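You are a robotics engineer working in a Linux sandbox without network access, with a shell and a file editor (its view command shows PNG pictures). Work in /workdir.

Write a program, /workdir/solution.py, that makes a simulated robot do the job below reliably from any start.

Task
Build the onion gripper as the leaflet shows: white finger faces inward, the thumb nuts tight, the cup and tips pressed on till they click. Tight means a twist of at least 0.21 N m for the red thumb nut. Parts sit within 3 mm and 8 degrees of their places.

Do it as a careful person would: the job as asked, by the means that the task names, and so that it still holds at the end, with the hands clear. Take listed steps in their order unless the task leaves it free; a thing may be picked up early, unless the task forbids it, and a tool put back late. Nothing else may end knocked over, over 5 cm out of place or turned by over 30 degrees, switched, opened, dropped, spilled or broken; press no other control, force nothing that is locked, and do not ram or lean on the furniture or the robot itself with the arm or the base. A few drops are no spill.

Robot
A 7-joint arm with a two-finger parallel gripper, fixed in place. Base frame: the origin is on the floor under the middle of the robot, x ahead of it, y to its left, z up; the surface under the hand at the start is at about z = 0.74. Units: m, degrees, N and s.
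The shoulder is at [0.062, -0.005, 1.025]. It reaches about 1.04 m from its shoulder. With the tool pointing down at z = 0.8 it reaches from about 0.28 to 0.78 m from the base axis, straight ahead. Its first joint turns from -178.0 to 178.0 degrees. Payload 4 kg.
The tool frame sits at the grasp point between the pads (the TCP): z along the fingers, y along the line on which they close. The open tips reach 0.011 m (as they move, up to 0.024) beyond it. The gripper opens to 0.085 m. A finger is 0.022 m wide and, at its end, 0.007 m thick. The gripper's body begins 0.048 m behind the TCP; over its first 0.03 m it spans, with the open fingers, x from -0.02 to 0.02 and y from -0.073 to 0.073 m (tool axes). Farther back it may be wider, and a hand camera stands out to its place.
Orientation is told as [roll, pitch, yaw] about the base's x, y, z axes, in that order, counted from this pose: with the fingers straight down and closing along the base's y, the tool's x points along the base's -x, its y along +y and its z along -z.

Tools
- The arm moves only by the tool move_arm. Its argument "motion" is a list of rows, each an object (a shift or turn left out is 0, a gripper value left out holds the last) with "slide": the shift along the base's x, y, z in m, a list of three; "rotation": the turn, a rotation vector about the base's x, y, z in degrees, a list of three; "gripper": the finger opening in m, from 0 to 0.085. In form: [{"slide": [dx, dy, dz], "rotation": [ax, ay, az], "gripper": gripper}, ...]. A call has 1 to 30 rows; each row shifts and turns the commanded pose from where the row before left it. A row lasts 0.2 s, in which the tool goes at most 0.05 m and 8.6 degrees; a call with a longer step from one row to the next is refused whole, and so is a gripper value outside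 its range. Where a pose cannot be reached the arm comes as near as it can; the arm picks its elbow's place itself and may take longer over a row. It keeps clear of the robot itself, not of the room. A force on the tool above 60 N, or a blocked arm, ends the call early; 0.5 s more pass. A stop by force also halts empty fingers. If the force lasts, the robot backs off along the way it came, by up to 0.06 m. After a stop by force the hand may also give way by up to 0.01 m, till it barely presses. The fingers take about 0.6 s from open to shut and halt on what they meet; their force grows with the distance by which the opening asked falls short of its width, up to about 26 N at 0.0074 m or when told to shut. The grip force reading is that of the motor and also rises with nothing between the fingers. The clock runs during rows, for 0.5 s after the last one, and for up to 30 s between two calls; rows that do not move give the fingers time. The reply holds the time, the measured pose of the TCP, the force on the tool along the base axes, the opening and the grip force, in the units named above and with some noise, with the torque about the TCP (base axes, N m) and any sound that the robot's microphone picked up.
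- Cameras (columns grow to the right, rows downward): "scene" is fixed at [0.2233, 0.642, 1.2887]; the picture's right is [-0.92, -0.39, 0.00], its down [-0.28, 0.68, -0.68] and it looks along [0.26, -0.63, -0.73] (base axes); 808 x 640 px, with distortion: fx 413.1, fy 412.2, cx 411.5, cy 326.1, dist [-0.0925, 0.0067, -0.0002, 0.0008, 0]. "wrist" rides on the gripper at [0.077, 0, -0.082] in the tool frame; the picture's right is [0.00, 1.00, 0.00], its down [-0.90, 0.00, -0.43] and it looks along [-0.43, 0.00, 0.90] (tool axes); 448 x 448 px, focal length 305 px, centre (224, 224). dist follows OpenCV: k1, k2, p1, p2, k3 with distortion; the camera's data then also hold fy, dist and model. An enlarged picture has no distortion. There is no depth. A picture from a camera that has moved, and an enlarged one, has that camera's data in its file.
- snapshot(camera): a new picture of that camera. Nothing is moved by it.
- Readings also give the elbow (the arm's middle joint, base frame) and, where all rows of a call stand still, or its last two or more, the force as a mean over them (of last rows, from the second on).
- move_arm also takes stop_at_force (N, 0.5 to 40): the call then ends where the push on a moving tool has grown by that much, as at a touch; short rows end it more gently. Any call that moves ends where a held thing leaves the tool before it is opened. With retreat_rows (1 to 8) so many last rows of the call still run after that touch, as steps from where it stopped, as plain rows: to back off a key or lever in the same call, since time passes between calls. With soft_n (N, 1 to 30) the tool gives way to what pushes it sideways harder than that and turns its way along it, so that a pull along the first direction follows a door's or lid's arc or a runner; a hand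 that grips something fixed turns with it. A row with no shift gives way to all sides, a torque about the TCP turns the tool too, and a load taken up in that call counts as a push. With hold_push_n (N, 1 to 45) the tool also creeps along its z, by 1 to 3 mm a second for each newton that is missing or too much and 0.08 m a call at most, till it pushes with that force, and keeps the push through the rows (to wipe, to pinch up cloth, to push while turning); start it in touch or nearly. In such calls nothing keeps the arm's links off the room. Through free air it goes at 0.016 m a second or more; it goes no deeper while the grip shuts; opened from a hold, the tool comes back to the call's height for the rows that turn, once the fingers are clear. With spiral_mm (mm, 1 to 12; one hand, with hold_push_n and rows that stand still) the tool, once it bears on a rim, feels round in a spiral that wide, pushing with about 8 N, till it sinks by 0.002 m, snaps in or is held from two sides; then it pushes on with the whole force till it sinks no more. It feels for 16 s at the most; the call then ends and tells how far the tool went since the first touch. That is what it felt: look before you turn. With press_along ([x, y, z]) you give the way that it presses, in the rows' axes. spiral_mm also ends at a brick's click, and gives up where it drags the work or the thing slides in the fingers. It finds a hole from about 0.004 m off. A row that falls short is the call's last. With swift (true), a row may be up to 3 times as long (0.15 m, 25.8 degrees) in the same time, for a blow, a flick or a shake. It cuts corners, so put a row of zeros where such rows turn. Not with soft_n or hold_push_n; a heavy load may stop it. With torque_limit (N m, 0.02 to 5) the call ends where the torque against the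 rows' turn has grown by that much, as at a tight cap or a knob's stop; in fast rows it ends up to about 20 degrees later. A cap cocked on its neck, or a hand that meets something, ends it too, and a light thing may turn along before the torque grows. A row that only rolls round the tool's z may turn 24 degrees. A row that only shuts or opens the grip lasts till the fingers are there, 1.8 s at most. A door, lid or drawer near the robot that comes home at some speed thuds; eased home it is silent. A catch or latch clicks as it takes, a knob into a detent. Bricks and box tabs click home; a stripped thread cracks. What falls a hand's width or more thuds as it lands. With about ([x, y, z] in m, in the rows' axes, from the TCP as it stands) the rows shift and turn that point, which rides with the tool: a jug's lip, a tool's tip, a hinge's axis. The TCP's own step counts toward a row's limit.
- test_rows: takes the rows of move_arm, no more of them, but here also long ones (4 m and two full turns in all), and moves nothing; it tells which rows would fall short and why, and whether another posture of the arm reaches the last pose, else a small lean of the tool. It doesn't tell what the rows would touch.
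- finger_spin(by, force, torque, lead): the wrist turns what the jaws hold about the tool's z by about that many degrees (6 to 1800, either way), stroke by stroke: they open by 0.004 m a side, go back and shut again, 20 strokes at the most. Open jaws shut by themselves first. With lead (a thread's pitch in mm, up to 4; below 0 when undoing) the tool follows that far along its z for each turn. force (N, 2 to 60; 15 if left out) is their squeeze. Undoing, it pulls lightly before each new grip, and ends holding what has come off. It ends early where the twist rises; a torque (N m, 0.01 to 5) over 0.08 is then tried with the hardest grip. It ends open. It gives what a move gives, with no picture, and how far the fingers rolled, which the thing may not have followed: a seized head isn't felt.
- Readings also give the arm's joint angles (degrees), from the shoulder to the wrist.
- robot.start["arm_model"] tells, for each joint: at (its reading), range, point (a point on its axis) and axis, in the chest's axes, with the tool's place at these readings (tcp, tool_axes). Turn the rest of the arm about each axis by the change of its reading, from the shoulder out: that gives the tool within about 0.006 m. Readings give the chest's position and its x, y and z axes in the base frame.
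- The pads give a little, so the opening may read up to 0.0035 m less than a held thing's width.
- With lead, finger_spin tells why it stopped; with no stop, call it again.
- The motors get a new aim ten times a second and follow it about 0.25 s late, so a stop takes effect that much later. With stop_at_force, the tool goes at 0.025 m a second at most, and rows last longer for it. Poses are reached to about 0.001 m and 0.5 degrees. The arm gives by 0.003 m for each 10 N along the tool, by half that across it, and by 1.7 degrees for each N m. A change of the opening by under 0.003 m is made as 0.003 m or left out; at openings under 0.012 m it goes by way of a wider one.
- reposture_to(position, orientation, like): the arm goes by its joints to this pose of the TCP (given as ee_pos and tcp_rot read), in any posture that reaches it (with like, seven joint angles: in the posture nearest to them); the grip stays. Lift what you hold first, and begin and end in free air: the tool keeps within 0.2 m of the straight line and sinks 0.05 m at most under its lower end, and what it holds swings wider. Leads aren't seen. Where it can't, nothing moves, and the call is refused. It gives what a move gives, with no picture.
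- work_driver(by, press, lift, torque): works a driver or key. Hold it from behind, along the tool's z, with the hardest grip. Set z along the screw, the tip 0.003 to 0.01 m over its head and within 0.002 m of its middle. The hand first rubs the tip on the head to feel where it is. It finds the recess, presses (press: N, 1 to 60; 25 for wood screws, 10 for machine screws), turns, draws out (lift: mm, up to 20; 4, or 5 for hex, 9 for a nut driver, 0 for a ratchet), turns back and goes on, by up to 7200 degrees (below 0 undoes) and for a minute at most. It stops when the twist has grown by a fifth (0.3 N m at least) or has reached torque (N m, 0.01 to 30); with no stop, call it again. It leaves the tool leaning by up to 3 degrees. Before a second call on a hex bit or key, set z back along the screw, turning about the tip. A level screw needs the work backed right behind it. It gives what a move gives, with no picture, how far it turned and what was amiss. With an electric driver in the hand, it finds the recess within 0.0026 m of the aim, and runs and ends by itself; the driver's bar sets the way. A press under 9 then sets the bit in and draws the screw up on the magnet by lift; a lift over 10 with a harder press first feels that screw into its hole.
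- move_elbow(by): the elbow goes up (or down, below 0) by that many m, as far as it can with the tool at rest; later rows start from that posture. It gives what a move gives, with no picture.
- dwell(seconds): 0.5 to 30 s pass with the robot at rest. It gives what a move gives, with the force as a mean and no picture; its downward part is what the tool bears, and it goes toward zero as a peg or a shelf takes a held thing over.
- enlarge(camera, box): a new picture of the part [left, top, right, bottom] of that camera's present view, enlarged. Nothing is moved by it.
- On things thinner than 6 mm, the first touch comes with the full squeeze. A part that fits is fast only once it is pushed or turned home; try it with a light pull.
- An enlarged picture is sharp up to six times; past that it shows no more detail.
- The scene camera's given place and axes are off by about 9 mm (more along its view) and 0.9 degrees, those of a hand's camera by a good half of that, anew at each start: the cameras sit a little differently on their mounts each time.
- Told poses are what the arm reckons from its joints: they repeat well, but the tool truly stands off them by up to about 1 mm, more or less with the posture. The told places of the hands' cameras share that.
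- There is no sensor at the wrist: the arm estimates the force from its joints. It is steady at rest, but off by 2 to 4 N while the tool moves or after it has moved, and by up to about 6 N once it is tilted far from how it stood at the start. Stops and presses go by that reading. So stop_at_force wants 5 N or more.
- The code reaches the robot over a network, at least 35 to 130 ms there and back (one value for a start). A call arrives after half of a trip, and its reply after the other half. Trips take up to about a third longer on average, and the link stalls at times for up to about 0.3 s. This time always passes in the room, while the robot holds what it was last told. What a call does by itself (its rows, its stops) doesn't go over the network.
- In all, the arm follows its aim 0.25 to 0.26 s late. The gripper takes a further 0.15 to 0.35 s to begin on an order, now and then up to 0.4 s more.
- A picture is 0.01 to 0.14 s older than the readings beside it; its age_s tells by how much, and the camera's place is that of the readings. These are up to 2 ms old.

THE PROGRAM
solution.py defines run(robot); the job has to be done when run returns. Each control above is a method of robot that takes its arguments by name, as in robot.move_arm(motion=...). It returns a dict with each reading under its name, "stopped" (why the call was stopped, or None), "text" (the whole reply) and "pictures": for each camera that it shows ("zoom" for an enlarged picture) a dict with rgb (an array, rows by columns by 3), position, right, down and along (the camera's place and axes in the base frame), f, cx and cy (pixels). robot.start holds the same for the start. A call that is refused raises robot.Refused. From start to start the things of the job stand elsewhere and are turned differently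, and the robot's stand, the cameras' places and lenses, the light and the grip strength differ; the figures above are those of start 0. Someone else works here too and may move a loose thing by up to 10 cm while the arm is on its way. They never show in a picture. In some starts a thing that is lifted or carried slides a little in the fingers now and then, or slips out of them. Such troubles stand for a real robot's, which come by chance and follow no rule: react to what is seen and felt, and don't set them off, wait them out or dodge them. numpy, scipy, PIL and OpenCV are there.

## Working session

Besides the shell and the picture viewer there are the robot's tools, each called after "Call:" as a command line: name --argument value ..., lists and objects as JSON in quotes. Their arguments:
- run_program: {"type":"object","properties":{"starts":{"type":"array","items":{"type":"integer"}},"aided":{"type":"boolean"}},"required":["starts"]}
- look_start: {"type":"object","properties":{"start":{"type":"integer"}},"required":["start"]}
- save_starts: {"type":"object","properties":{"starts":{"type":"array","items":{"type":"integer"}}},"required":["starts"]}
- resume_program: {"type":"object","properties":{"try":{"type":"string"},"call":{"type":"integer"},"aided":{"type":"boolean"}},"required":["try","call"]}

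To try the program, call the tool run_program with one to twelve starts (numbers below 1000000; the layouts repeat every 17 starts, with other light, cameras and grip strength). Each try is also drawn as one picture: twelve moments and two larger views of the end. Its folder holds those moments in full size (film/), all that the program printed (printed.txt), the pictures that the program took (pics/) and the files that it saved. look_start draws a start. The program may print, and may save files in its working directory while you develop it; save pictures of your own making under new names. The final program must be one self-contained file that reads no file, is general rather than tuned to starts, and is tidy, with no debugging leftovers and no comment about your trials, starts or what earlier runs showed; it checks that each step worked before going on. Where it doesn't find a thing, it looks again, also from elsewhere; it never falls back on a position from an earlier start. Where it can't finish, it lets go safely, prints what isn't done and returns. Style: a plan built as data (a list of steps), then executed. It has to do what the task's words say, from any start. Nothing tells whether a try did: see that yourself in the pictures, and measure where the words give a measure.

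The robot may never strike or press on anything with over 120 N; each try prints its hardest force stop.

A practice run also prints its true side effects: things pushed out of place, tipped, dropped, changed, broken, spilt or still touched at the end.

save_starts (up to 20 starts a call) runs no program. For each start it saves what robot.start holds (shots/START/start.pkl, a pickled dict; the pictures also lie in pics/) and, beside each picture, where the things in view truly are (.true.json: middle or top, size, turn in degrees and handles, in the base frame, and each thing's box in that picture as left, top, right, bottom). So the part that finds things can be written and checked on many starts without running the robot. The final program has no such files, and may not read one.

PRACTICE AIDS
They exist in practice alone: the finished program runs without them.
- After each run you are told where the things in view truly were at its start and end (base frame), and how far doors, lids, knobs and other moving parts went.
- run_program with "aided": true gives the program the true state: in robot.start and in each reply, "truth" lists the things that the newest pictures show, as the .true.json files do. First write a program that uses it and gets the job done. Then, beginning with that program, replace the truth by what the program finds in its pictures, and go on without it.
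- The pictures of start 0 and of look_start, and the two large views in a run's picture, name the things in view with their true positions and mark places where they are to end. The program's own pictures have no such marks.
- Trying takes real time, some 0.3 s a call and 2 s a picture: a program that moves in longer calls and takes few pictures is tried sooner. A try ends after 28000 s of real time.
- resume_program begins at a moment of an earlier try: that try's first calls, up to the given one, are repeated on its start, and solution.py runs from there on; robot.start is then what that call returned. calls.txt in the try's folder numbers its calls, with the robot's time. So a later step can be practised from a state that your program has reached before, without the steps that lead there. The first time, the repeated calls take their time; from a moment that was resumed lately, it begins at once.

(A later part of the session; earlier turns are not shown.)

```bash
cd /workdir/dev; cat f_bench.py g_grips.py
```

```text
# ---------------------------------------------------------------- what is known of the bench

def solids_of(things):
    return [carry(thing.pose, solid) for thing in things for solid in thing.kind.shape.solids]


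class Bench:
    """Looks at the bench with the hand's camera and keeps what it has found."""

    def __init__(self, robot, arm):
        self.robot, self.arm = robot, arm
        self.mount, self.balance = np.eye(4), np.ones(3)
        self.table = 0.74
        self.palm = None
        self.loose = []               # parts still to be fitted
        self.places = []              # where parts have been taken from
        self.fitted = []              # parts on the palm, with poses in its frame

    def view_of(self, picture, past_held):
        """The picture as a view, without what the gripper's fingers and the held part hide."""
        view = View(picture, self.mount, self.balance)
        view.tool = view.told @ inverse(CAMERA)
        solids = gripper_solids(self.arm.opening)[:8] + solids_of([self.arm.held] if self.arm.held and past_held else [])
        return view.behind([carry(view.tool, solid) for solid in solids])

    def snapshot(self):
        return self.view_of(self.robot.snapshot(camera='wrist')['pictures']['wrist'], True)

    def zoom(self, points, margin, past_held=True):
        """An enlarged view of the points, with a margin in mm."""
        local = carry(inverse(self.arm.tool @ CAMERA @ self.mount), points)
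        pixels = 305 * local[:, :2] / local[:, 2:] + 224
        low, high = pixels.min(0), pixels.max(0)
        half = np.clip((high - low).max() / 2 + margin * MM * 305 / local[:, 2].min(), 38, 224)
        middle = np.clip((low + high) / 2, half, 448 - half)
        box = [int(v) for v in (*(middle - half), *(middle + half))]
        return self.view_of(self.robot.enlarge(camera='wrist', box=box)['pictures']['zoom'], past_held)

    def close_up(self, kind, pose, margin=8, past_held=True):
        """An enlarged view of a part that is expected at the pose."""
        points = np.vstack(kind.shape.solids)
        points[:, 2] = np.maximum(points[:, 2], kind.shape.above * MM)
        return self.zoom(carry(pose, points), margin, past_held)

    def views_round(self, kind, pose):
        """Close views of a part from three sides."""
        middle, views = Thing(kind, pose).middle(), []
        for wind in (90, 180, 270):
            yaw = bearing(middle - SHOULDER) + wind
            tool = hand(np.append(middle[:2], self.carry_height()) - 0.05 * heading(yaw), yaw)
            self.arm.travel(within_reach(tool), self.carry_height())
            views.append(self.close_up(kind, pose, 16).behind(self.screens(pose)))
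        return views

    def assembly(self):
        return [Thing(thing.kind, self.palm @ thing.pose) for thing in self.fitted]

    def obstacles(self, with_palm=True):
        studs = [Thing(STUD, self.palm @ standing(x * MM, y * MM, 0)) for x, y in CORNERS]
        return self.loose + self.assembly() + ([Thing(PALM, self.palm)] + studs if with_palm else [])

    def carry_height(self, kind=None):
        """The TCP's height at which the hand passes over everything, with the part that it holds or will hold."""
        kind = kind or (self.arm.held and self.arm.held.kind)
        tallest = max([self.table + TRAY_FLOOR + FINGER.height * MM]
                      + [thing.pose[2, 3] + thing.kind.height * MM for thing in self.assembly()])
        return tallest + (max(kind.tips if kind else 0, 5) + 45) * MM

    def screens(self, pose):
        """The tall parts that may hide something at the pose."""
        eye = (self.arm.tool @ CAMERA)[:2, 3]
        return solids_of(thing for thing in self.loose + self.assembly()
                         if thing.kind in (FINGER, STEM, CUP, TIP) and apart(thing.pose, pose) > 0.01
                         and lean_of(thing.pose) < 45
                         and np.linalg.norm(thing.pose[:2, 3] - eye) < np.linalg.norm(pose[:2, 3] - eye) + 0.01)

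    def known(self, kind):
        return [thing for thing in self.loose if thing.kind is kind]

    def missing(self, kind):
        return kind.count - sum(thing.kind is kind for thing in self.fitted)

    def level_of(self, kind):
        return self.table + (RAIL_TOP if kind is PLATE else TRAY_FLOOR)

    def over_palm(self, point):
        return np.abs(carry(inverse(self.palm), point)[:2]).max() < 0.08

    def stands(self, thing):
        """Whether the part stands upright on the tray or the table, as it was laid out."""
        return lean_of(thing.pose) < 1 and abs(thing.pose[2, 3] - self.level_of(thing.kind)) < 0.0075

    def surface_at(self, point):
        """The height of the tray, the plate or the palm at the point."""
        layer = self.top_layer()
        tops = [thing.pose[2, 3] + thing.kind.height * MM
                for thing in [Thing(layer.kind, self.palm @ layer.pose)] + self.known(PLATE)
                if np.abs(carry(inverse(thing.pose), point)[:2]).max() < 0.075]
        return max(tops, default=self.table + TRAY_FLOOR)

    def refresh(self, view, centre, radius):
        """Brings the list of the standing parts near the centre up to date."""
        def in_plain_view(thing):
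            return (np.linalg.norm(thing.pose[:2, 3] - centre) < radius - 0.005
                    and view.shows(view.project(thing.points())).all())

        for kind in filter(self.missing, KINDS):
            found = [thing for thing in seek(view, kind, self.level_of(kind), centre, radius)
                     if not self.over_palm(thing.pose[:3, 3])]
            kept = [old for old in self.known(kind) if old.studied and (
                not self.stands(old) or any(apart(old.pose, new.pose) < 0.004 for new in found))]
            found = kept + [new for new in found if clearance(new.middle()[None], kept) > 0.005]
            self.loose = found + [old for old in self.loose if old.kind is not kind or not (
                old in kept or in_plain_view(old) or any(apart(old.pose, new.pose) < 0.015 for new in found))]

    def glance(self, place):
        self.refresh(self.look_down(place, 0.22), place, 0.22)

    def survey(self, place, kind, radius=0.16):
        """Looks anew at all that stands or lies round a place where something has happened to a part of that kind."""
        def same(thing, others):
            return any(other.kind is thing.kind and apart(other.pose, thing.pose) < 0.004 for other in others)

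        view = self.look_down(place, radius)
        self.loose = before = [thing for thing in self.loose
                               if self.stands(thing) or np.linalg.norm(thing.middle()[:2] - place) > radius - 0.02]
        self.refresh(view, place, radius)
        disturbed = {kind} | {old.kind for old in before if not same(old, self.loose)}
        self.loose = [thing for thing in self.loose if thing.kind not in disturbed or same(thing, before)]
        for sort in sorted(KINDS, key=lambda sort: sort is not kind):
            blanks = []
            while (len(self.known(sort)) < self.missing(sort) and len(blanks) < 3
                   and (sort in disturbed or sort.shape.colour in HUES)):
                others = [thing for thing in self.loose + self.assembly() if thing.kind is not PLATE or sort is SLEEVE]
                guesses = self.guesses(view.behind(solids_of(others + blanks)), sort, place, radius)
                if not guesses:
                    break
                pose, agreement = fit_lying(self.views_round(sort, guesses[0]), sort, guesses)
                thing = Thing(sort, pose, studied=True)
                note('studied', sort.name, np.round(thing.middle() / MM, 1), 'lean', round(lean_of(pose)), round(bearing(pose[:3, 2])), round(agreement, 2))
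                if agreement > 0.55 and clearance(thing.middle()[None], others) > 0:
                    self.loose.append(thing)
                else:
                    blanks.append(Thing(sort, guesses[0]))

    def guesses(self, view, kind, centre, radius):
        """Poses that a part may have at the place near the centre that looks most like it; the best first."""
        level = self.table + TRAY_FLOOR
        if kind is PLATE:
            return [pose for score, pose in plate_guesses(view, level, centre, radius) if score > 0.4]
        score, pose = lying_guesses(view, kind, level, centre, radius)[0]
        note('guess', kind.name, round(score, 2), np.round(pose[:3, 3], 3))
        if score < (0.05 if kind is SLEEVE else 0.4):
            return []
        middle = Thing(kind, pose).middle()
        level = self.surface_at(middle)
        centre = view.on_level(view.project(middle), level + 0.012)[:2]
        return [pose for _, pose in lying_guesses(view, kind, level, centre, 0.012 + kind.height * MM / 5)]

    def find(self, kind):
        """The loose parts of a kind; if none is known, looks for standing ones, then for fallen ones."""
        for look in (self.glance, lambda place: self.survey(place, kind, 0.2)):
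            for place in () if self.known(kind) else self.places_to_look(kind, self.level_of(kind)):
                look(place)
                note('looked for', kind.name, np.round(place, 3), [t.kind.name for t in self.loose])
                if self.known(kind):
                    break
        if not self.known(kind):
            raise Setback('no %s was found' % kind.name)
        return self.known(kind)

    def kit_area(self, *more):
        """The outline round the palm, all places where parts are or were, and some more points."""
        corners = carry(self.palm, oblong(150, 150, 0))
        points = [point[:2] for point in (*corners, *self.places, *(thing.middle() for thing in self.loose), *more)]
        return cv2.convexHull(np.array(points, np.float32))[:, 0]

    def free_spots(self, near):
        """Spots among the kit where the picture shows a bare surface; the roomiest first."""
        view = self.look_down(near, 0.25)
        grey = cv2.GaussianBlur(view.rgb.mean(2), (0, 0), 1.2)
        bare = (cv2.morphologyEx(grey, cv2.MORPH_GRADIENT, np.ones((3, 3))) < 0.012 + 0.03 * grey) & (view.open > 0)
        room = cv2.distanceTransform(bare.astype(np.uint8), cv2.DIST_L2, 5)
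        steps = np.arange(-0.24, 0.25, 0.02)
        spots = np.array([(near[0] + x, near[1] + y, self.table + TRAY_FLOOR) for x in steps for y in steps])
        spots = spots[depth_in(self.kit_area(), spots[:, :2]) > 0]
        rooms = view.sample(view.project(spots)[None], room)[0] / view.pixels_per_mm(spots[0])
        merit = np.minimum(rooms, 50) - 40 * np.linalg.norm(spots[:, :2] - near[:2], axis=1)
        return [spots[k] for k in np.argsort(-merit) if rooms[k] > 24 and not self.over_palm(spots[k])][:30]

    def top_layer(self):
        """The palm or, once it is on, the plate, with its pose in the palm's frame."""
        return next((thing for thing in self.fitted if thing.kind is PLATE), Thing(PALM, np.eye(4)))

    def fit_top_layer(self, view, layer, palm, freedom, reaches):
        """Fits the palm or the plate in a view, past the parts that stand out of it."""
        floor = (palm @ layer.pose)[2, 3] + layer.kind.height * MM
        solids = solids_of(Thing(thing.kind, palm @ thing.pose) for thing in self.fitted if thing.kind is not PLATE)
        solids = [np.maximum(solid, [-9, -9, floor]) for solid in solids if solid[:, 2].max() > floor]
        return fit([view.behind(solids)], layer.kind.shape, palm @ layer.pose, freedom, reaches)

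    def track_palm(self):
        """Brings the palm's pose up to date from where the hand is; returns by how much it changed."""
        view, layer = self.snapshot(), self.top_layer()
        pose, agreement = self.fit_top_layer(view, layer, self.palm, [5, 5, 1, 0, 0, 3], (4, 2, 1))
        palm = pose @ inverse(layer.pose)
        note('palm', np.round((palm[:3, 3] - self.palm[:3, 3]) / MM, 2), round(yaw_of(palm) - yaw_of(self.palm), 2), round(agreement, 2))
        if agreement < 0.5:
            raise Setback('the palm is not where it was')
        change, self.palm = apart(palm, self.palm), standing(*palm[:2, 3], self.table, yaw_of(palm))
        return change

    def look_down(self, point, radius):
        """A view of the bench round a point, from a height at which the hand clears the leaflet."""
        eye = np.array([*point[:2], self.table + 0.4])
        if self.palm is not None:
            away = (eye - self.palm[:3, 3]) * [1, 1, 0]
            eye -= away * max(0.0, 1 - 0.38 / max(np.linalg.norm(away), 0.01))
        direction = bearing(eye - SHOULDER)
        tool = hand((0, 0, 0), direction + 180, CAMERA_LEAN)
        tool[:3, 3] = eye - 0.03 * heading(direction) - (tool @ CAMERA)[:3, 3]
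        self.arm.travel(within_reach(tool), self.carry_height(), None if self.arm.held else WIDE_OPEN)
        return self.zoom(circle(radius / MM, 0) + [*point[:2], self.table], 25)

    def places_to_look(self, kind, level):
        """Where the scene camera shows something like that part, and in between, places all round."""
        middle = (self.arm.tool if self.palm is None else self.palm)[:2, 3].copy()
        step = 0.2 if self.palm is None else 0.3
        ring = [middle + step * heading(bearing(middle) + angle)[:2] for angle in (90, -90, 45, -45, 135, -135, 0)]
        tried = []
        for fallback in ring + [middle]:
            view = View(self.robot.snapshot(camera='scene')['pictures']['scene'])
            hints = [place for place in likely_places(view, kind, level, middle, 0.6) if place[0] > 0]
            for place in hints[:kind.count + 1] + [fallback]:
                if 0.3 < np.linalg.norm(place) < 1.05 and all(np.linalg.norm(place - old) > 0.1 for old in tried):
                    tried.append(place)
                    yield place

    def palm_near(self, place, radius):
        """Looks for the palm round the place, and once more from straight above it; tells whether it is there."""
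        for _ in range(2):
            view = self.look_down(place, radius)
            if self.palm is None:
                bright = view.rgb.mean(2) > np.percentile(view.rgb.mean(2), 80)
                pale = view.rgb[bright & (likeness(view.rgb, 'white') > 0.9)]
                self.balance = self.balance * (pale.mean() / pale.mean(0) if len(pale) else 1)
                pose, agreement = locate(view, PALM, standing(*place, self.table), radius, [10, 10, 20, 1, 1, 5])
                if agreement > 0.7:
                    self.palm = standing(*pose[:3, 3], yaw_of(pose))
                    return True
            if not agreement:
                break
            place = pose[:2, 3]
        return False

    def find_palm(self):
        if not any(self.palm_near(place, 0.22) for place in self.places_to_look(PALM, self.table)):
            raise Setback('the palm was not found')

    def calibrate(self):
        """Finds how the camera sits on the hand, from views of the palm, and the table's height, by a touch."""
        direction = bearing(self.palm[:3, 3] - SHOULDER)
        sights = []
        for wind, lean, distance, aside in ((180, 0, 0.21, 0.06), (180, 0, 0.21, -0.06), (90, 0, 0.3, 0),
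                                            (90, 0, 0.19, 0), (270, 0, 0.21, -0.05), (270, 0, 0.21, 0.05)):
            tool = hand((0, 0, 0), direction + wind, lean)
            target = carry(tool @ CAMERA, [aside, -0.25 * distance, distance])
            tool[:3, 3] = carry(self.palm, [0, 0, PALM.height * MM]) - target
            self.arm.travel(within_reach(tool), self.table + 0.145)
            view = self.snapshot()
            pose, agreement = locate(view, PALM, self.palm, 0.04, [20, 20, 20, 2, 2, 3])
            if agreement > 0.6:
                sights.append((view, find_edges(view, PALM.shape, pose, 1.0)))
        if len(sights) < 4:
            raise Setback('the palm was not seen well enough to check the camera')
        self.solve_mount(sights)
        spot = min(carry(self.palm, fourfold(np.array([28, 28, PALM.height]) * MM)), key=np.linalg.norm)
        above = hand(spot + [0, 0, tip_reach(0) + 0.016], direction + 180)
        self.arm.travel(above, self.table + 0.13, 0.0)
        if self.arm.move(shifted(above, z=-0.04), 0.002, stop_at_force=7):
            raise Setback('the palm was not felt')
        self.table = self.palm[2, 3] = self.arm.tool[2, 3] - tip_reach(0) - PALM.height * MM
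        self.arm.move(shifted(above, z=0.04))
        self.solve_mount(sights)

    def solve_mount(self, sights):
        def poses(values):
            return nudged(np.eye(4), values[:6]), nudged(self.palm, [*values[6:8], 0, 0, 0, values[8]])

        def residuals(values):
            mount, palm = poses(values)
            gaps = [soften(misfit([view], edges, palm, view.told @ mount), 0.4) for view, edges in sights]
            return np.concatenate(gaps + [values / [2, 2, 2, 0.3, 0.3, 0.3, 30, 30, 10]])

        self.mount, self.palm = poses(least_squares(residuals, np.zeros(9), x_scale=1.0).x)

# ---------------------------------------------------------------- choosing a grip

def surface_points(solids, spacing=0.004):
    """Points along the lines between each solid's corners."""
    points = []
    for corners in solids:
        for k, a in enumerate(corners):
            for b in corners[k + 1:]:
                points.append(np.linspace(a, b, int(np.linalg.norm(b - a) / spacing) + 2))
    points = np.vstack(points)
    return points[np.unique(np.round(points / 0.002), axis=0, return_index=True)[1]]


def clearance(points, things):
    """The least distance from the points to the things, whose solids are taken as prisms from the foot."""
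    least = 0.05
    for thing in things:
        extent = 0.05 + max(2 * thing.kind.half[0], thing.kind.height / 2) * MM
        if np.min(np.linalg.norm(points[::20, :2] - thing.middle()[:2], axis=1)) > extent:
            continue
        local = carry(inverse(thing.pose), points)
        for solid in thing.kind.shape.solids:
            if thing.kind.period:
                aside = np.linalg.norm(np.maximum(np.abs(local[:, :2]) - solid[:, :2].max(0), 0), axis=1)
            else:
                aside = np.linalg.norm(local[:, :2], axis=1) - solid[:, 0].max()
            along = np.maximum(local[:, 2] - solid[:, 2].max(), -local[:, 2])
            least = min(least, np.maximum(aside, along).min())
    return least


def grip_on(kind, yaw, lean):
    """The tool's pose in the frame of a part that it holds."""
    tool = hand((0, 0, 0), yaw, lean)
    along = tool[:3, 2]
    tip = 0.005 * along * [1, 1, 0] + [0, 0, kind.tips * MM + 0.011 * abs(np.sin(np.radians(lean)))]
    return frame(tip - tip_reach(kind.width * MM) * along, tool[:3, :3])


def plate_grip(yaw, lean, roll):
    """The tool's pose in the plate's frame, with one pad in the middle hole and one on the edge at +y."""
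    rotation = turn(x=-roll) @ hand((0, 0, 0), 0, lean)[:3, :3]
    depth = min(11, 17 - PLATE.width * np.sin(np.radians(roll)) - 11 * np.sin(np.radians(abs(lean))))
    inner_tip = np.array([0, 11.75, PLATE.height]) + rotation[:, 2] * depth
    inner_tip[0] -= rotation[0, 2] * min(depth, PLATE.height) / 2
    position = (inner_tip + rotation[:, 1] * PLATE.width / 2) * MM - rotation[:, 2] * tip_reach(PLATE.width * MM)
    return standing(0, 0, 0, yaw) @ frame(position, rotation)


def grips(kind):
    """The grips to choose from, as groups that differ in yaw only; each with its cost, the cheapest first."""
    if kind is PLATE:
        tilts = sorted(((lean, roll) for lean in (0, 2, -2, 4, -4, 7, -7) for roll in (0, 2, 4, 6, 8, 10, 12)),
                       key=lambda tilt: np.hypot(*tilt))
        return [(5 * np.hypot(*tilt), [plate_grip(yaw, *tilt) for yaw in range(0, 360, 90)]) for tilt in tilts]
    return [(abs(lean), [grip_on(kind, yaw, lean) for yaw in range(0, 360, 90 if kind.period else 15)])
            for lean in (0, 4, -4, 8, -8, 12, -12, 16, -16, 20, -20, 25, -25, 30, -30)]


def awkwardness(tool, height, hand_points, things):
    """The cost of working at this pose, which is come to from that height; infinite where it can't be done."""
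    if not (reachable(tool) and reachable(shifted(tool, z=0.035))):
        return np.inf
    points = carry(tool, hand_points)
    room = clearance(points[points[:, 2] < tool[2, 3] + 0.11], things)
    if room < 0.002:
        return np.inf
    return (3 * max(0.0, 0.012 - room) + 0.6 * apart(lifted(tool, height), tool)) / MM + abs(winding(tool) - 180) / 20


@dataclass
class Move:
    """A way to grip a part that lies anyhow, and to turn it before it is set down."""
    cost: float
    tool: np.ndarray              # the tool's pose as it grips
    held: np.ndarray              # the part's pose in the tool's frame
    rest: np.ndarray              # the part's pose as it is set down on the origin
    hold: float                   # how far the part reaches in between the pads, in mm


def best_hold(kind, slant, heights_and_leans):
    """Where a pad, slanted to the part's axis, holds it best and clears the floor in each of the part's poses.

    Each pose is told by the heights of the part's foot and top and by the tool's lean. Returns the hold, the
    place on the axis that the pad's middle line crosses, and how far the pad reaches beyond that (mm).
    """
    places = np.arange(kind.waist[0], kind.waist[1] + 1.0)
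    depths = np.full(len(places), 8.0)
    for foot, top, lean in heights_and_leans:
        heights = foot + (top - foot) * places / kind.height
        depths = np.minimum(depths, (heights - 2 - 11 * abs(np.sin(np.radians(lean)))) / np.cos(np.radians(lean)))
    along = places - places[:, None]
    within = np.minimum(depths[:, None] + along * np.cos(np.radians(slant)), 11 - np.abs(along * np.sin(np.radians(slant))))
    holds = np.minimum(np.sort(within)[:, -5], 7) - 0.01 * np.abs(places - places.mean())
    return holds.max(), places[holds.argmax()], depths[holds.argmax()]


def turning_moves(thing):
    """The moves that stand a part up, then those that turn it half way, then those that only shift it."""
    kind, axis, floor = thing.kind, thing.pose[:3, 2], thing.points()[:, 2].min()
    end_on = abs(axis[2]) > 0.93
    moves = []
    for azimuth in yaw_of(thing.pose) + np.arange(0, 360, 90 if kind.period else 30) if end_on else [bearing(axis)]:
        tilt = wrap(bearing([axis[2], axis @ heading(azimuth)]) - 90) + 90
        plane = turn(z=azimuth) @ turn(y=tilt)
        roll = turn(z=90 * round(yaw_of(plane.T @ thing.pose[:3, :3]) / 90))
        part = frame(thing.middle() - plane[:, 2] * kind.height * MM / 2, plane @ roll)
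        askew = abs(axis @ plane[:, 1]) * 100
        goals = ([(0.5 * left, left) for left in range(0, kind.rights + 1, 10)]
                 + ([(100, 90), (110, 100)] if tilt > 135 else []) + [(200, tilt)])
        for cost, goal in goals:
            rest = resting(kind, turn(y=goal) @ roll, np.zeros(2), 0)
            for lean in range(-48, 49, 6):
                after = lean - tilt + goal
                if abs(after) > 52:
                    continue
                hold, place, depth = best_hold(kind, tilt - lean, [
                    (*(carry(pose, [[0, 0, 0], [0, 0, kind.height * MM]])[:, 2] - level) / MM, angle)
                    for pose, level, angle in ((part, floor, lean), (rest, 0, after))])
                for side in (1, -1) if hold > 1.5 else ():
                    tool = hand(carry(part, [0, 0, place * MM]), azimuth + 90 - 90 * side, side * lean)
                    tool = tool @ frame((0, 0, depth * MM - tip_reach(kind.width * MM)))
                    effort = cost + askew + (lean ** 2 + after ** 2) / 200 - 4 * hold
                    moves.append(Move(effort, tool, inverse(tool) @ part, rest, hold))
    return sorted(moves, key=lambda move: move.cost)
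```

```bash
cd /workdir/dev; cat h_build.py; cat dbg.py ed.py
```

```text
# ---------------------------------------------------------------- the work

@dataclass
class Step:
    name: str
    kind: Kind
    seat: np.ndarray              # the part's last pose, in the palm's frame
    entry: float                  # how far above the seat it meets its hole or its pin, in mm
    method: str
    pin: Thing = None             # what it goes onto, if that stands out of the plate


THREAD = 6                        # a nut's thread starts this many mm above its seat; its pitch is 1 mm
NUT_ROOM = 0.034                  # the opening between two strokes
DEV = {}
TIGHT = 0.3                       # N m, with room for the error of the reading


class Builder:
    """Takes the parts one by one and fits them."""

    def __init__(self, robot):
        self.robot = robot
        self.arm = Arm(robot)
        self.bench = Bench(robot, self.arm)
        self.source = None            # where the held part stood
        self.drawn = False            # whether the plate has been drawn along its rails

    def room_opening(self, kind):
        return (kind.width + (9 if kind is PLATE else 14)) * MM

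    def hand_points(self, kind):
        return surface_points(gripper_solids(self.room_opening(kind)))

    def seat_tool(self, step, grip, points):
        """The best pose of the tool for putting a part that is held so on its seat, and its cost."""
        seat = self.bench.palm @ step.seat
        yaws = [0] if step.kind is FINGER else range(0, 360, step.kind.period or 15)
        others = [] if step.kind is PLATE else self.bench.obstacles(with_palm=False)
        tools = [seat @ standing(0, 0, 0, yaw) @ grip for yaw in yaws]
        costs = [awkwardness(tool, self.bench.carry_height(step.kind), points, others) for tool in tools]
        return tools[int(np.argmin(costs))], min(costs)

    def choose_grip(self, step, near=None):
        """The part and the grip on it that are the easiest to take and to put in place; rather one near that pose."""
        things = self.bench.find(step.kind)
        kind, height, points = step.kind, self.bench.carry_height(step.kind), self.hand_points(step.kind)
        best = (np.inf, None, None)
        for tilt_cost, group in grips(kind):
            if tilt_cost > best[0]:
                break
            placing = {}
            for thing in things:
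                others = [other for other in self.bench.obstacles() if other is not thing]
                detour = 15 if near is not None and apart(thing.pose, near) > 0.03 else 0
                for k, grip in enumerate(group):
                    cost = tilt_cost + detour + awkwardness(thing.pose @ grip, height, points, others)
                    if cost >= best[0]:
                        continue
                    key = k if kind is FINGER else 0
                    if key not in placing:
                        placing[key] = self.seat_tool(step, grip, points)[1]
                    if cost + placing[key] < best[0]:
                        best = (cost + placing[key], thing, grip)
        if best[1] is None:
            raise Setback('there is no way to take a %s' % kind.name)
        return best[1:]

    def take(self, step):
        """Grips a part of the step's kind where it stands."""
        arm, bench, kind = self.arm, self.bench, step.kind
        height = self.bench.carry_height(kind)
        thing, grip = self.choose_grip(step)
        for _ in range(4):
            arm.travel(lifted(thing.pose @ grip, height), height, self.room_opening(kind))
            bench.refresh(bench.snapshot(), thing.pose[:2, 3], 0.11)
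            thing, grip = self.choose_grip(step, thing.pose)
            if apart(lifted(thing.pose @ grip, height), arm.tool) < 0.02 and np.linalg.norm(turn_between(thing.pose @ grip, arm.tool)) < 35:
                break
        sights = []
        self.watch(thing, sights, 'A')
        back = (kind.height - kind.tips + 10) * MM

        def drawn_back(distance):
            return thing.pose @ grip @ frame((0, 0, -distance)) if kind is PLATE else shifted(thing.pose @ grip, z=distance)

        arm.must_follow(straight(arm.aim, lifted(drawn_back(back), arm.aim[2, 3])))
        arm.must_follow(straight(arm.aim, drawn_back(back), 0.02))
        self.watch(thing, sights, 'B')
        for aside in (0, 0.7, -0.7) if kind is PLATE else (0,):
            miss = frame((aside * MM, 0, 0))
            if kind is PLATE:
                arm.settle(drawn_back(0.013) @ miss, 0.35 * MM)
            if arm.move(drawn_back(0 if kind is PLATE else 0.001) @ miss, 0.004, stop_at_force=7):
                break
            note('descent stopped', np.round(offset(thing.pose @ grip, arm.tool), 2))
        else:
            raise Setback('the hand met something beside the %s' % kind.name)
        if kind is not PLATE:
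            self.watch(thing, sights, 'C')
            arm.settle(thing.pose @ grip, 0.5 * MM)
        width = arm.grip(0.0)
        note('gripped', kind.name, width, arm.reply['finger_force'], 'lean', round(tilt_of(arm.tool), 1))
        if width < 0.5 * kind.width * MM:
            raise Setback('the %s was missed' % kind.name)
        bench.loose.remove(thing)
        pose = inverse(arm.tool) @ thing.pose
        if kind is not PLATE:
            pose[1, 3] = 0
        twist = hand_yaw(inverse(pose))
        arm.held = Thing(kind, pose @ standing(0, 0, 0, wrap(twist, 90) if kind.period else twist))
        self.source = arm.tool @ arm.held.pose
        self.check_held(sideways=2, down=0)

    def fetch(self, step):
        """Takes a part of the step's kind and lifts it."""
        arm = self.arm
        if step.kind is PLATE and not self.drawn:
            self.draw_nearer(self.bench.find(PLATE)[0])
        self.take(step)
        arm.must_follow(straight(arm.aim, shifted(arm.aim, z=0.015), 0.008))

    def draw_nearer(self, plate):
        """If the plate lies too far off, hooks the shut fingers into a window and draws it along its rails."""
        arm, bench = self.arm, self.bench
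        if any(reachable(shifted(plate.pose @ plate_grip(yaw, 0, 4), z=0.035)) for yaw in range(0, 360, 90)):
            return
        row = np.mean([nut.pose[:3, 3] for nut in bench.find(NUT)], 0)
        way = 90 * round(bearing(carry(inverse(plate.pose), row)) / 90)
        if heading(yaw_of(plate.pose) + way) @ (SHOULDER - plate.pose[:3, 3]) < 0:
            way += 180
        hook = hand((0.054, 0, 0.001), 0, 25) @ frame((0.011, 0, -tip_reach(0)))
        hook = standing(0, 0, 0, way) @ hook
        arm.travel(shifted(plate.pose @ hook, z=0.07), bench.carry_height(), WIDE_OPEN)
        self.watch(plate, [])
        arm.grip(0.0)
        arm.settle(shifted(plate.pose @ hook, z=0.012))
        pull = heading(yaw_of(plate.pose) + way)
        self.drawn = (arm.move(plate.pose @ hook, 0.003, stop_at_force=7)
                      and arm.move(shifted(arm.aim, *(0.055 * pull)), 0.005, stop_at_force=15))
        arm.move(arm.aim @ frame((0, 0, -0.03)), 0.01)
        bench.refresh(bench.look_down(plate.pose[:2, 3]), plate.pose[:2, 3], 0.22)
        note('drawn', self.drawn, bench.find(PLATE)[0].pose[:3, 3])

    def watch(self, thing, sights, tag=''):
        """Takes one more close view of a part that stands still, and fits its pose to all of them."""
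        kind = thing.kind
        view = self.bench.close_up(kind, thing.pose).behind(self.bench.screens(thing.pose))
        freedom = np.array([5, 5, 2, 0, 0, 10 if kind.period else 0])
        pose, agreement = fit([view], kind.shape, thing.pose, freedom, (4, 2, 0.8))
        if agreement < 0.4:
            note('watch', tag, kind.name, 'agreement', round(agreement, 2))
            self.bench.loose.remove(thing)
            raise Setback('the %s is no longer where it was seen' % kind.name)
        sights.append((view, find_edges(view, kind.shape, pose, 0.6)))
        thing.pose = solve_pose(sights, thing.pose, freedom * [1, 1, 1 if len(sights) > 1 else 0, 1, 1, 1])
        note('watch', tag, kind.name, np.round(thing.pose[:3, 3] / MM, 1), round(yaw_of(thing.pose), 1), 'single', np.round((pose[:3, 3] - thing.pose[:3, 3]) / MM, 1), round(agreement, 2))

    def check_held(self, sideways=0.4, down=5):
        """Looks how the part sits in the hand; it may have shifted by about so many mm since the last look."""
        held = self.arm.held
        kind = held.kind
        view = self.bench.close_up(kind, self.arm.tool @ held.pose, past_held=False)
        guess = view.tool @ held.pose
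        closing = np.abs(held.pose[1, :2]) > 0.7
        freedom = [*np.where(closing, 0.3, sideways), down, *np.where(closing, down / 5, 0), 1.5 if kind.period else 0]
        if kind is PLATE:
            freedom = [2, 2, 3, 3, 3, 1]
        pose, agreement = fit([view], kind.shape, guess, freedom, (4, 2, 0.8))
        note('held', kind.name, np.round(offset(guess, pose), 2), round(agreement, 2), self.arm.opening)
        if agreement < 0.75:
            turned, better = fit([view], kind.shape, guess, [3, 3, 5, 15, 15, 5 if kind.period else 0], (6, 4, 2, 0.8))
            note('   loose', np.round(offset(guess, turned), 2), round(better, 2))
            if better > agreement + 0.15 and lean_of(inverse(guess) @ turned) > 4:
                held.pose = inverse(view.tool) @ turned
                raise Setback('the %s has turned in the hand' % kind.name)
        if agreement < 0.4:
            raise Setback('the %s is not seen well in the hand' % kind.name)
        held.pose = inverse(view.tool) @ pose

    def sight_pin(self, step):
        """How far the pin that the part goes onto stands from where it is expected."""
        kind, guess = step.pin.kind, self.bench.palm @ step.pin.pose
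        view = self.bench.close_up(kind, guess).behind(self.bench.screens(guess))
        guesses = [nudged(guess, [x, y, 0, 0, 0, 0]) for x, y in ((0, 0), (2, 0), (-2, 0), (0, 2), (0, -2))]
        pose, agreement = best_fit([view], kind.shape, guesses, [1.5, 1.5, 0, 0, 0, 2 if kind.period else 0], (2, 1, 0.6))
        note('pin', np.round((pose[:3, 3] - guess[:3, 3]) / MM, 2), round(agreement, 2))
        if agreement < 0.4:
            raise Setback('the place for the %s is not seen well' % step.kind.name)
        return pose[:3, 3] - guess[:3, 3]

    def bring(self, step):
        """Brings the held part to just above where it enters; returns the part's pose at the seat."""
        arm, bench, kind = self.arm, self.bench, step.kind
        height = self.bench.carry_height(kind)
        for _ in range(3):
            tool, cost = self.seat_tool(step, inverse(arm.held.pose), self.hand_points(kind))
            if cost == np.inf:
                raise Setback('the %s cannot be put in place as it is held' % kind.name)
            seat = standing(*(bench.palm @ step.seat)[:3, 3], yaw_of(tool @ arm.held.pose))
            seat = inverse(bench.palm) @ seat
            aside = frame((0, -0.12 if kind is PLATE else 0, 0))
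            arm.travel(lifted(tool @ aside, height), height)
            if bench.track_palm() < 0.01:
                break

        def above(distance):
            return shifted(bench.palm @ seat @ inverse(arm.held.pose), z=distance * MM)

        hover = above(step.entry + 12) @ frame((0, 0, -0.022 if step.pin else 0))
        arm.must_follow(straight(arm.aim, lifted(hover, arm.aim[2, 3])))
        arm.must_follow(straight(arm.aim, hover, 0.02) + [hover])
        self.check_held()
        if step.pin:
            seat = inverse(bench.palm) @ shifted(bench.palm @ seat, *self.sight_pin(step))
        elif kind is not PLATE:
            bench.track_palm()
        arm.settle(above(step.entry + 3))
        note('settled', np.round((arm.tool[:3, 3] - above(0)[:3, 3]) / MM, 2), np.round(turn_between(above(0), arm.tool), 2))
        return bench.palm @ seat

    def gap_to(self, seat):
        """How far the held part is above the seat, in mm."""
        return ((self.arm.tool @ self.arm.held.pose)[2, 3] - seat[2, 3]) / MM

    def lower(self, seat, gap):
        """Lowers the held part till it rests at that many mm above the seat."""
        arm = self.arm
        arm.move(shifted(arm.aim, z=(gap - 3 - self.gap_to(seat)) * MM), 0.002, stop_at_force=7)
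        note('down', np.round(((arm.tool @ arm.held.pose)[:3, 3] - seat[:3, 3]) / MM, 2), arm.force, bool(arm.stopped))
        for width in (2, 4):
            if self.gap_to(seat) < gap + 3:
                return
            arm.feel_in(8, width)
            note('felt', np.round(((arm.tool @ arm.held.pose)[:3, 3] - seat[:3, 3]) / MM, 2), arm.force, arm.stopped)
        if self.gap_to(seat) > gap + 3:
            raise Setback('the %s did not go in' % arm.held.kind.name)

    def let_go(self):
        arm = self.arm
        kind, arm.held = arm.held.kind, None
        arm.grip(self.room_opening(kind) - (3 * MM if kind is PLATE else 0))
        arm.must_follow(straight(arm.aim, shifted(arm.aim, z=(kind.height - kind.tips + 12) * MM), 0.01))

    def set_down(self, step):
        seat = self.bring(step)
        self.lower(seat, 0)
        self.let_go()
        self.confirm(step, seat)

    def slide_on(self, step):
        """Threads the plate onto the fingers as far as the hand can go with it, and lets it slide home."""
        arm, bench = self.arm, self.bench
        seat = self.bring(step)
        for gap in (50, 44):
            arm.move(shifted(seat @ inverse(arm.held.pose), z=gap * MM), 0.002, stop_at_force=7)
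            note('lowered', round(self.gap_to(seat), 1), arm.force, arm.stopped)
            if self.gap_to(seat) > gap + 2:
                raise Setback('the plate did not go over the fingers')
            self.check_held()
        self.let_go()
        arm.must_follow(straight(arm.aim, shifted(arm.aim, z=0.03)))
        layer = Thing(PLATE, inverse(bench.palm) @ seat)
        pose, agreement = bench.fit_top_layer(bench.snapshot(), layer, bench.palm, [3, 3, 10, 3, 3, 2], (6, 3, 1.5, 0.8))
        note('confirm plate', np.round(offset(seat, pose), 2), round(agreement, 2))
        bench.fitted.append(Thing(PLATE, inverse(bench.palm) @ standing(*pose[:2, 3], seat[2, 3], yaw_of(pose))))

    def stroke_for(self, seat):
        """The tool's pose on the seated nut from which the longest clockwise stroke begins, and its angle."""
        points = surface_points(gripper_solids(NUT_ROOM))
        others = self.bench.obstacles(with_palm=False)
        direction = bearing(seat[:3, 3] - SHOULDER)
        for lean in (0, 4, 7, 10):
            tools = [standing(*seat[:3, 3], direction + wind) @ shifted(grip_on(NUT, 0, lean), z=0.0055)
                     for wind in range(45, 316, 15)]
            best, run = (0, None), 0
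            for tool in tools:
                run = run + 1 if reachable(tool) and clearance(carry(tool, points), others) > 0.001 else 0
                best = max(best, (run - 1, tool), key=lambda stroke: stroke[0])
            if best[0] >= 6 or (lean == 10 and best[0] >= 3):
                return best[1], best[0] // 3 * 45
        raise Setback('there is no room to turn the nut')

    def screw_on(self, step):
        """Sets the nut on its stud and turns it down, stroke by stroke, till it is tight."""
        arm = self.arm
        seat = self.bring(step)
        first, angle = self.stroke_for(seat)
        self.lower(seat, THREAD)
        centre = seat[:3, 3] if tilt_of(first) > 1 else None
        note('stroke', angle, tilt_of(first), winding(first))
        arm.held, turned, resists, tight = None, 0, False, False
        while not tight and turned < 360 * (THREAD + 3):
            arm.grip(NUT_ROOM)
            start = shifted(first, z=max(0, THREAD - 2 - turned / 360) * MM)
            arm.twist(winding(start) - winding(arm.aim), centre)
            arm.settle(start, 0.6 * MM)
            if arm.grip(0.0) < 0.02:
                raise Setback('the nut fell off its stud')
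            before, width = winding(arm.tool), arm.opening
            if resists or turned > 360 * (THREAD + 1):
                tight, resists = self.tighten(min(angle, 90), centre), False
            else:
                resists = not arm.twist(-angle, centre, torque_limit=0.25, **({'hold_push_n': 4} if turned < 200 else {}))
            turned += max(before - winding(arm.tool), 10)
            if resists or tight or turned < 300: note('turned', round(turned), np.round((arm.tool[:3, 3] - first[:3, 3]) / MM, 1), width, arm.opening, arm.force, arm.reply['moment'][2], (arm.stopped or '')[:20])
            if DEV.get('quick'): tight = True
        arm.grip(NUT_ROOM)
        arm.must_follow(straight(arm.aim, shifted(arm.aim, z=0.022), 0.01))
        if not tight:
            raise Setback('the nut did not get tight')
        self.confirm(step, seat)

    def tighten(self, angle, centre):
        """Turns the nut on in small steps; tells whether its twist rose to what is asked."""
        twists = [0]
        for _ in range(angle // 5):
            self.arm.twist(-5, centre)
            twists.append(self.arm.reply['moment'][2])
            if np.mean(twists[-2:]) > TIGHT:
                self.arm.twist(-4, centre)
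                note('tighten', twists[1:], self.arm.reply['moment'][2], self.arm.opening)
                return True
        note('loose', twists[1:])
        return False

    def press_on(self, step):
        """Presses the part onto its nipple till it clicks."""
        arm = self.arm
        seat = self.bring(step)
        self.lower(seat, 1)
        forces = []
        while 'snap' not in str(arm.reply.get('heard')):
            if arm.force[2] > 36 or len(forces) > 14:
                note('no click', forces, self.gap_to(seat))
                raise Setback('the %s did not click' % step.kind.name)
            arm.move(shifted(arm.aim, z=-0.0025))
            forces.append(float(arm.force[2]))
        note('clicked', forces, round(self.gap_to(seat), 1))
        arm.move(arm.tool)
        self.let_go()
        self.confirm(step, seat)

    def confirm(self, step, seat):
        """Looks whether the part sits on its seat."""
        bench, kind = self.bench, step.kind
        view = bench.close_up(kind, seat).behind(bench.screens(seat))
        pose, agreement = fit([view], kind.shape, seat, [0.5, 0.5, 3, 0, 0, 5 if kind.period else 0])
        note('confirm', kind.name, np.round((inverse(seat) @ pose)[:3, 3] / MM, 2), round(yaw_of(inverse(seat) @ pose), 1), round(agreement, 2))
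        bench.fitted.append(Thing(kind, step.seat))

    def put_back(self):
        """Sets the held part down where it was taken."""
        arm, kind = self.arm, self.arm.held.kind
        tool = standing(*self.source[:3, 3], yaw_of(self.source)) @ inverse(arm.held.pose)
        arm.travel(shifted(tool, z=0.012), self.bench.carry_height(kind))
        arm.move(shifted(tool, z=-0.008), 0.002, stop_at_force=7)
        self.bench.loose.append(Thing(kind, self.source))
        self.let_go()

    def recover(self):
        """Frees the hand after a setback and lifts it clear."""
        arm = self.arm
        if arm.held:
            self.put_back()
        arm.move(lifted(arm.aim, self.bench.carry_height()), 0.02)

    def perform(self, step):
        self.fetch(step)
        getattr(self, step.method)(step)


def seat_at(x, y, z, yaw=0.0):
    return standing(x * MM, y * MM, z * MM, yaw)


POCKETS = [(50, 0, -90), (0, 50, 0), (-50, 0, 90), (0, -50, 180)]
PLAN = ([Step('stem', STEM, seat_at(0, 0, 24), 12, 'set_down')]
        + [Step('sleeve %d' % (k + 1), SLEEVE, seat_at(x, y, 36), 32, 'set_down') for k, (x, y) in enumerate(CORNERS)]
        + [Step('finger %d' % (k + 1), FINGER, seat_at(x, y, 24, yaw), 12, 'set_down')
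           for k, (x, y, yaw) in enumerate(POCKETS)]
        + [Step('plate', PLATE, seat_at(0, 0, 50), 69, 'slide_on')]
        + [Step('nut %d' % (k + 1), NUT, seat_at(x, y, 56), 12, 'screw_on', Thing(STUD, seat_at(x, y, 0)))
           for k, (x, y) in enumerate(CORNERS[::2] + CORNERS[1::2])]
        + [Step('cup', CUP, seat_at(0, 0, 78), 8, 'press_on', Thing(STEM_TOP, seat_at(0, 0, 24)))]
        + [Step('tip %d' % (k + 1), TIP, seat_at(x, y, 109.5), 8.5, 'press_on', Thing(FINGER_TOP, seat_at(x, y, 24, yaw)))
           for k, (x, y, yaw) in enumerate(POCKETS)])
import pickle, sys
from PIL import Image
def load_all(*names):
    g={'__name__':'sol'}
    import types
    m=types.ModuleType('sol'); sys.modules['sol']=m
    src=''.join(open('/workdir/dev/'+n).read() for n in names)
    exec(compile(src,'sol','exec'),m.__dict__)
    return m
def overlay(S,view,shape,pose,scale=2,edges=True,reach=1.0,screens=()):
    import cv2, numpy as np
    im=cv2.resize((np.clip(view.rgb,0,1)*255).astype(np.uint8),None,fx=scale,fy=scale,interpolation=cv2.INTER_CUBIC)
    pts,n,h=S.outline(view,shape,pose)
    for p in view.project(S.carry(pose,pts)): cv2.circle(im,tuple(int(v) for v in p*scale-0.0),1,(255,255,0),-1)
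    if edges:
        e=S.find_edges(view,shape,pose,reach)
        for p in e[2]: im[min(int(p[1]*scale),im.shape[0]-1),min(int(p[0]*scale),im.shape[1]-1)]=(255,0,255)
    return im
def tile(ims,n,fn='/workdir/pics/a.png'):
    w=max(i.shape[1] for i in ims); h=max(i.shape[0] for i in ims)
    W=Image.new('RGB',(w*n,h*((len(ims)+n-1)//n)))
    for i,im in enumerate(ims): W.paste(Image.fromarray(im),((i%n)*w,(i//n)*h))
    W.save(fn)
FILES=('a_head.py','b_shapes.py','c_vision.py','d_seek.py','e_arm.py','f_bench.py','g_grips.py','h_build.py')
import time
class Proxy:
    """counts calls"""
    def __init__(s,robot,n=0): s._r=robot; s.n=n; s.start=robot.start; s.Refused=robot.Refused; s.clock=0
    def __getattr__(s,name):
        f=getattr(s._r,name)
        def call(**k):
            s.n+=1; r=f(**k); s.clock=r.get('clock',s.clock); s.last=r
            for key in r:
                if 'sound' in key or 'heard' in key: s.note('SOUND',key,r[key])
            return r
        return call
    def note(s,*a):
        with open('notes.txt','a') as f: print('[%d %.0fs]'%(s.n,s.clock),*a,file=f)
def kind_of(S,name): return {k.name:k for k in S.KINDS}[name]
def save_state(S,b,P,k,fn):
    be=b.bench; T=lambda L:[(t.kind.name,t.pose) for t in L]
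    d={a:v for a,v in be.__dict__.items() if a not in('robot','arm','loose','fitted')}
    pickle.dump(dict(n=P.n,k=k,bench=d,loose=T(be.loose),fitted=T(be.fitted),aim=b.arm.aim,held=T([b.arm.held]) if b.arm.held else None,source=b.source),open(fn,'wb'))
    P.note('STATE',fn,'call',P.n)
def load_state(S,b,P,fn):
    d=pickle.load(open(fn,'rb')); be=b.bench; T=lambda L:[S.Thing(kind_of(S,n),p) for n,p in L]
    be.__dict__.update(d['bench']); be.loose=T(d['loose']); be.fitted=T(d['fitted']); b.arm.aim=d['aim']; P.n=d['n']
    b.arm.held=T(d['held'])[0] if d['held'] else None; b.source=d['source']
    return d['k']
def hook_fits(S,P):
    import cv2, numpy as np, os
    fit0=S.fit; os.makedirs('fits',exist_ok=True); cnt=[0]
    def fit(vs,shape,guess,freedom,reaches=(3.0,1.5,0.8)):
        r=fit0(vs,shape,guess,freedom,reaches); v=vs[0]
        caller=sys._getframe(1).f_code.co_name
        if caller=='<genexpr>' and sys._getframe(3).f_code.co_name=='sight_pin' and getattr(P,'pin_n',0)!=P.n: caller='sight_pin'; P.pin_n=P.n
        if caller not in('seek','<genexpr>','<listcomp>') and len(vs)==1:
            d=dict(v.__dict__); d['rgb']=cv2.imencode('.png',(np.clip(v.rgb,0,1)*255+.5).astype(np.uint8))[1]; d['open']=cv2.imencode('.png',v.open)[1]
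            name=[k for k,o in S.__dict__.items() if o is shape or getattr(o,'shape',None) is shape and isinstance(o,S.Kind)]
            cnt[0]+=1
            pickle.dump(dict(view=d,name=name[0] if name else None,shape=None if name else shape.__dict__,guess=guess,freedom=freedom,reaches=reaches,res=r,tool=P.builder.arm.tool,opening=P.builder.arm.opening),open('fits/%04d_%03d_%s_%s.pkl'%(P.n,cnt[0],caller,name[0] if name else 'x'),'wb'))
        return r
    S.fit=fit
def load_fit(S,fn):
    import cv2, numpy as np
    d=pickle.load(open(fn,'rb')); v=S.View.__new__(S.View); v.__dict__.update(d['view']); v.rgb=cv2.imdecode(v.rgb,1).astype(np.float32)/255
    v.open=cv2.imdecode(v.open,0) if hasattr(v,'open') else np.pad(np.ones((438,438),np.uint8),5)
    if 'screens' in d: v=v.behind(d['screens'])
    d['view']=v
    if d['name']:
        o=getattr(S,d['name']); d['shape']=o.shape if isinstance(o,S.Kind) else o
    else: d['shape']=S.Shape(**d['shape'])
    return d
def load_pic(S,fn,mount=None):
    import json, numpy as np
    p=json.load(open(fn[:-4]+'.json')); p['rgb']=np.array(Image.open(fn).convert('RGB'))
    return S.View(p) if mount is None else S.View(p,mount)
def sub(fn,a,b,n=1):
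    fn='/workdir/dev/'+fn
    s=open(fn).read(); assert s.count(a)>=1,(fn,a); open(fn,'w').write(s.replace(a,b) if n==0 else s.replace(a,b,n))
def between(fn,a,b,new):
    fn='/workdir/dev/'+fn
    s=open(fn).read(); i=s.index(a); j=s.index(b,i) if b else len(s); open(fn,'w').write(s[:i]+new+s[j:])
```

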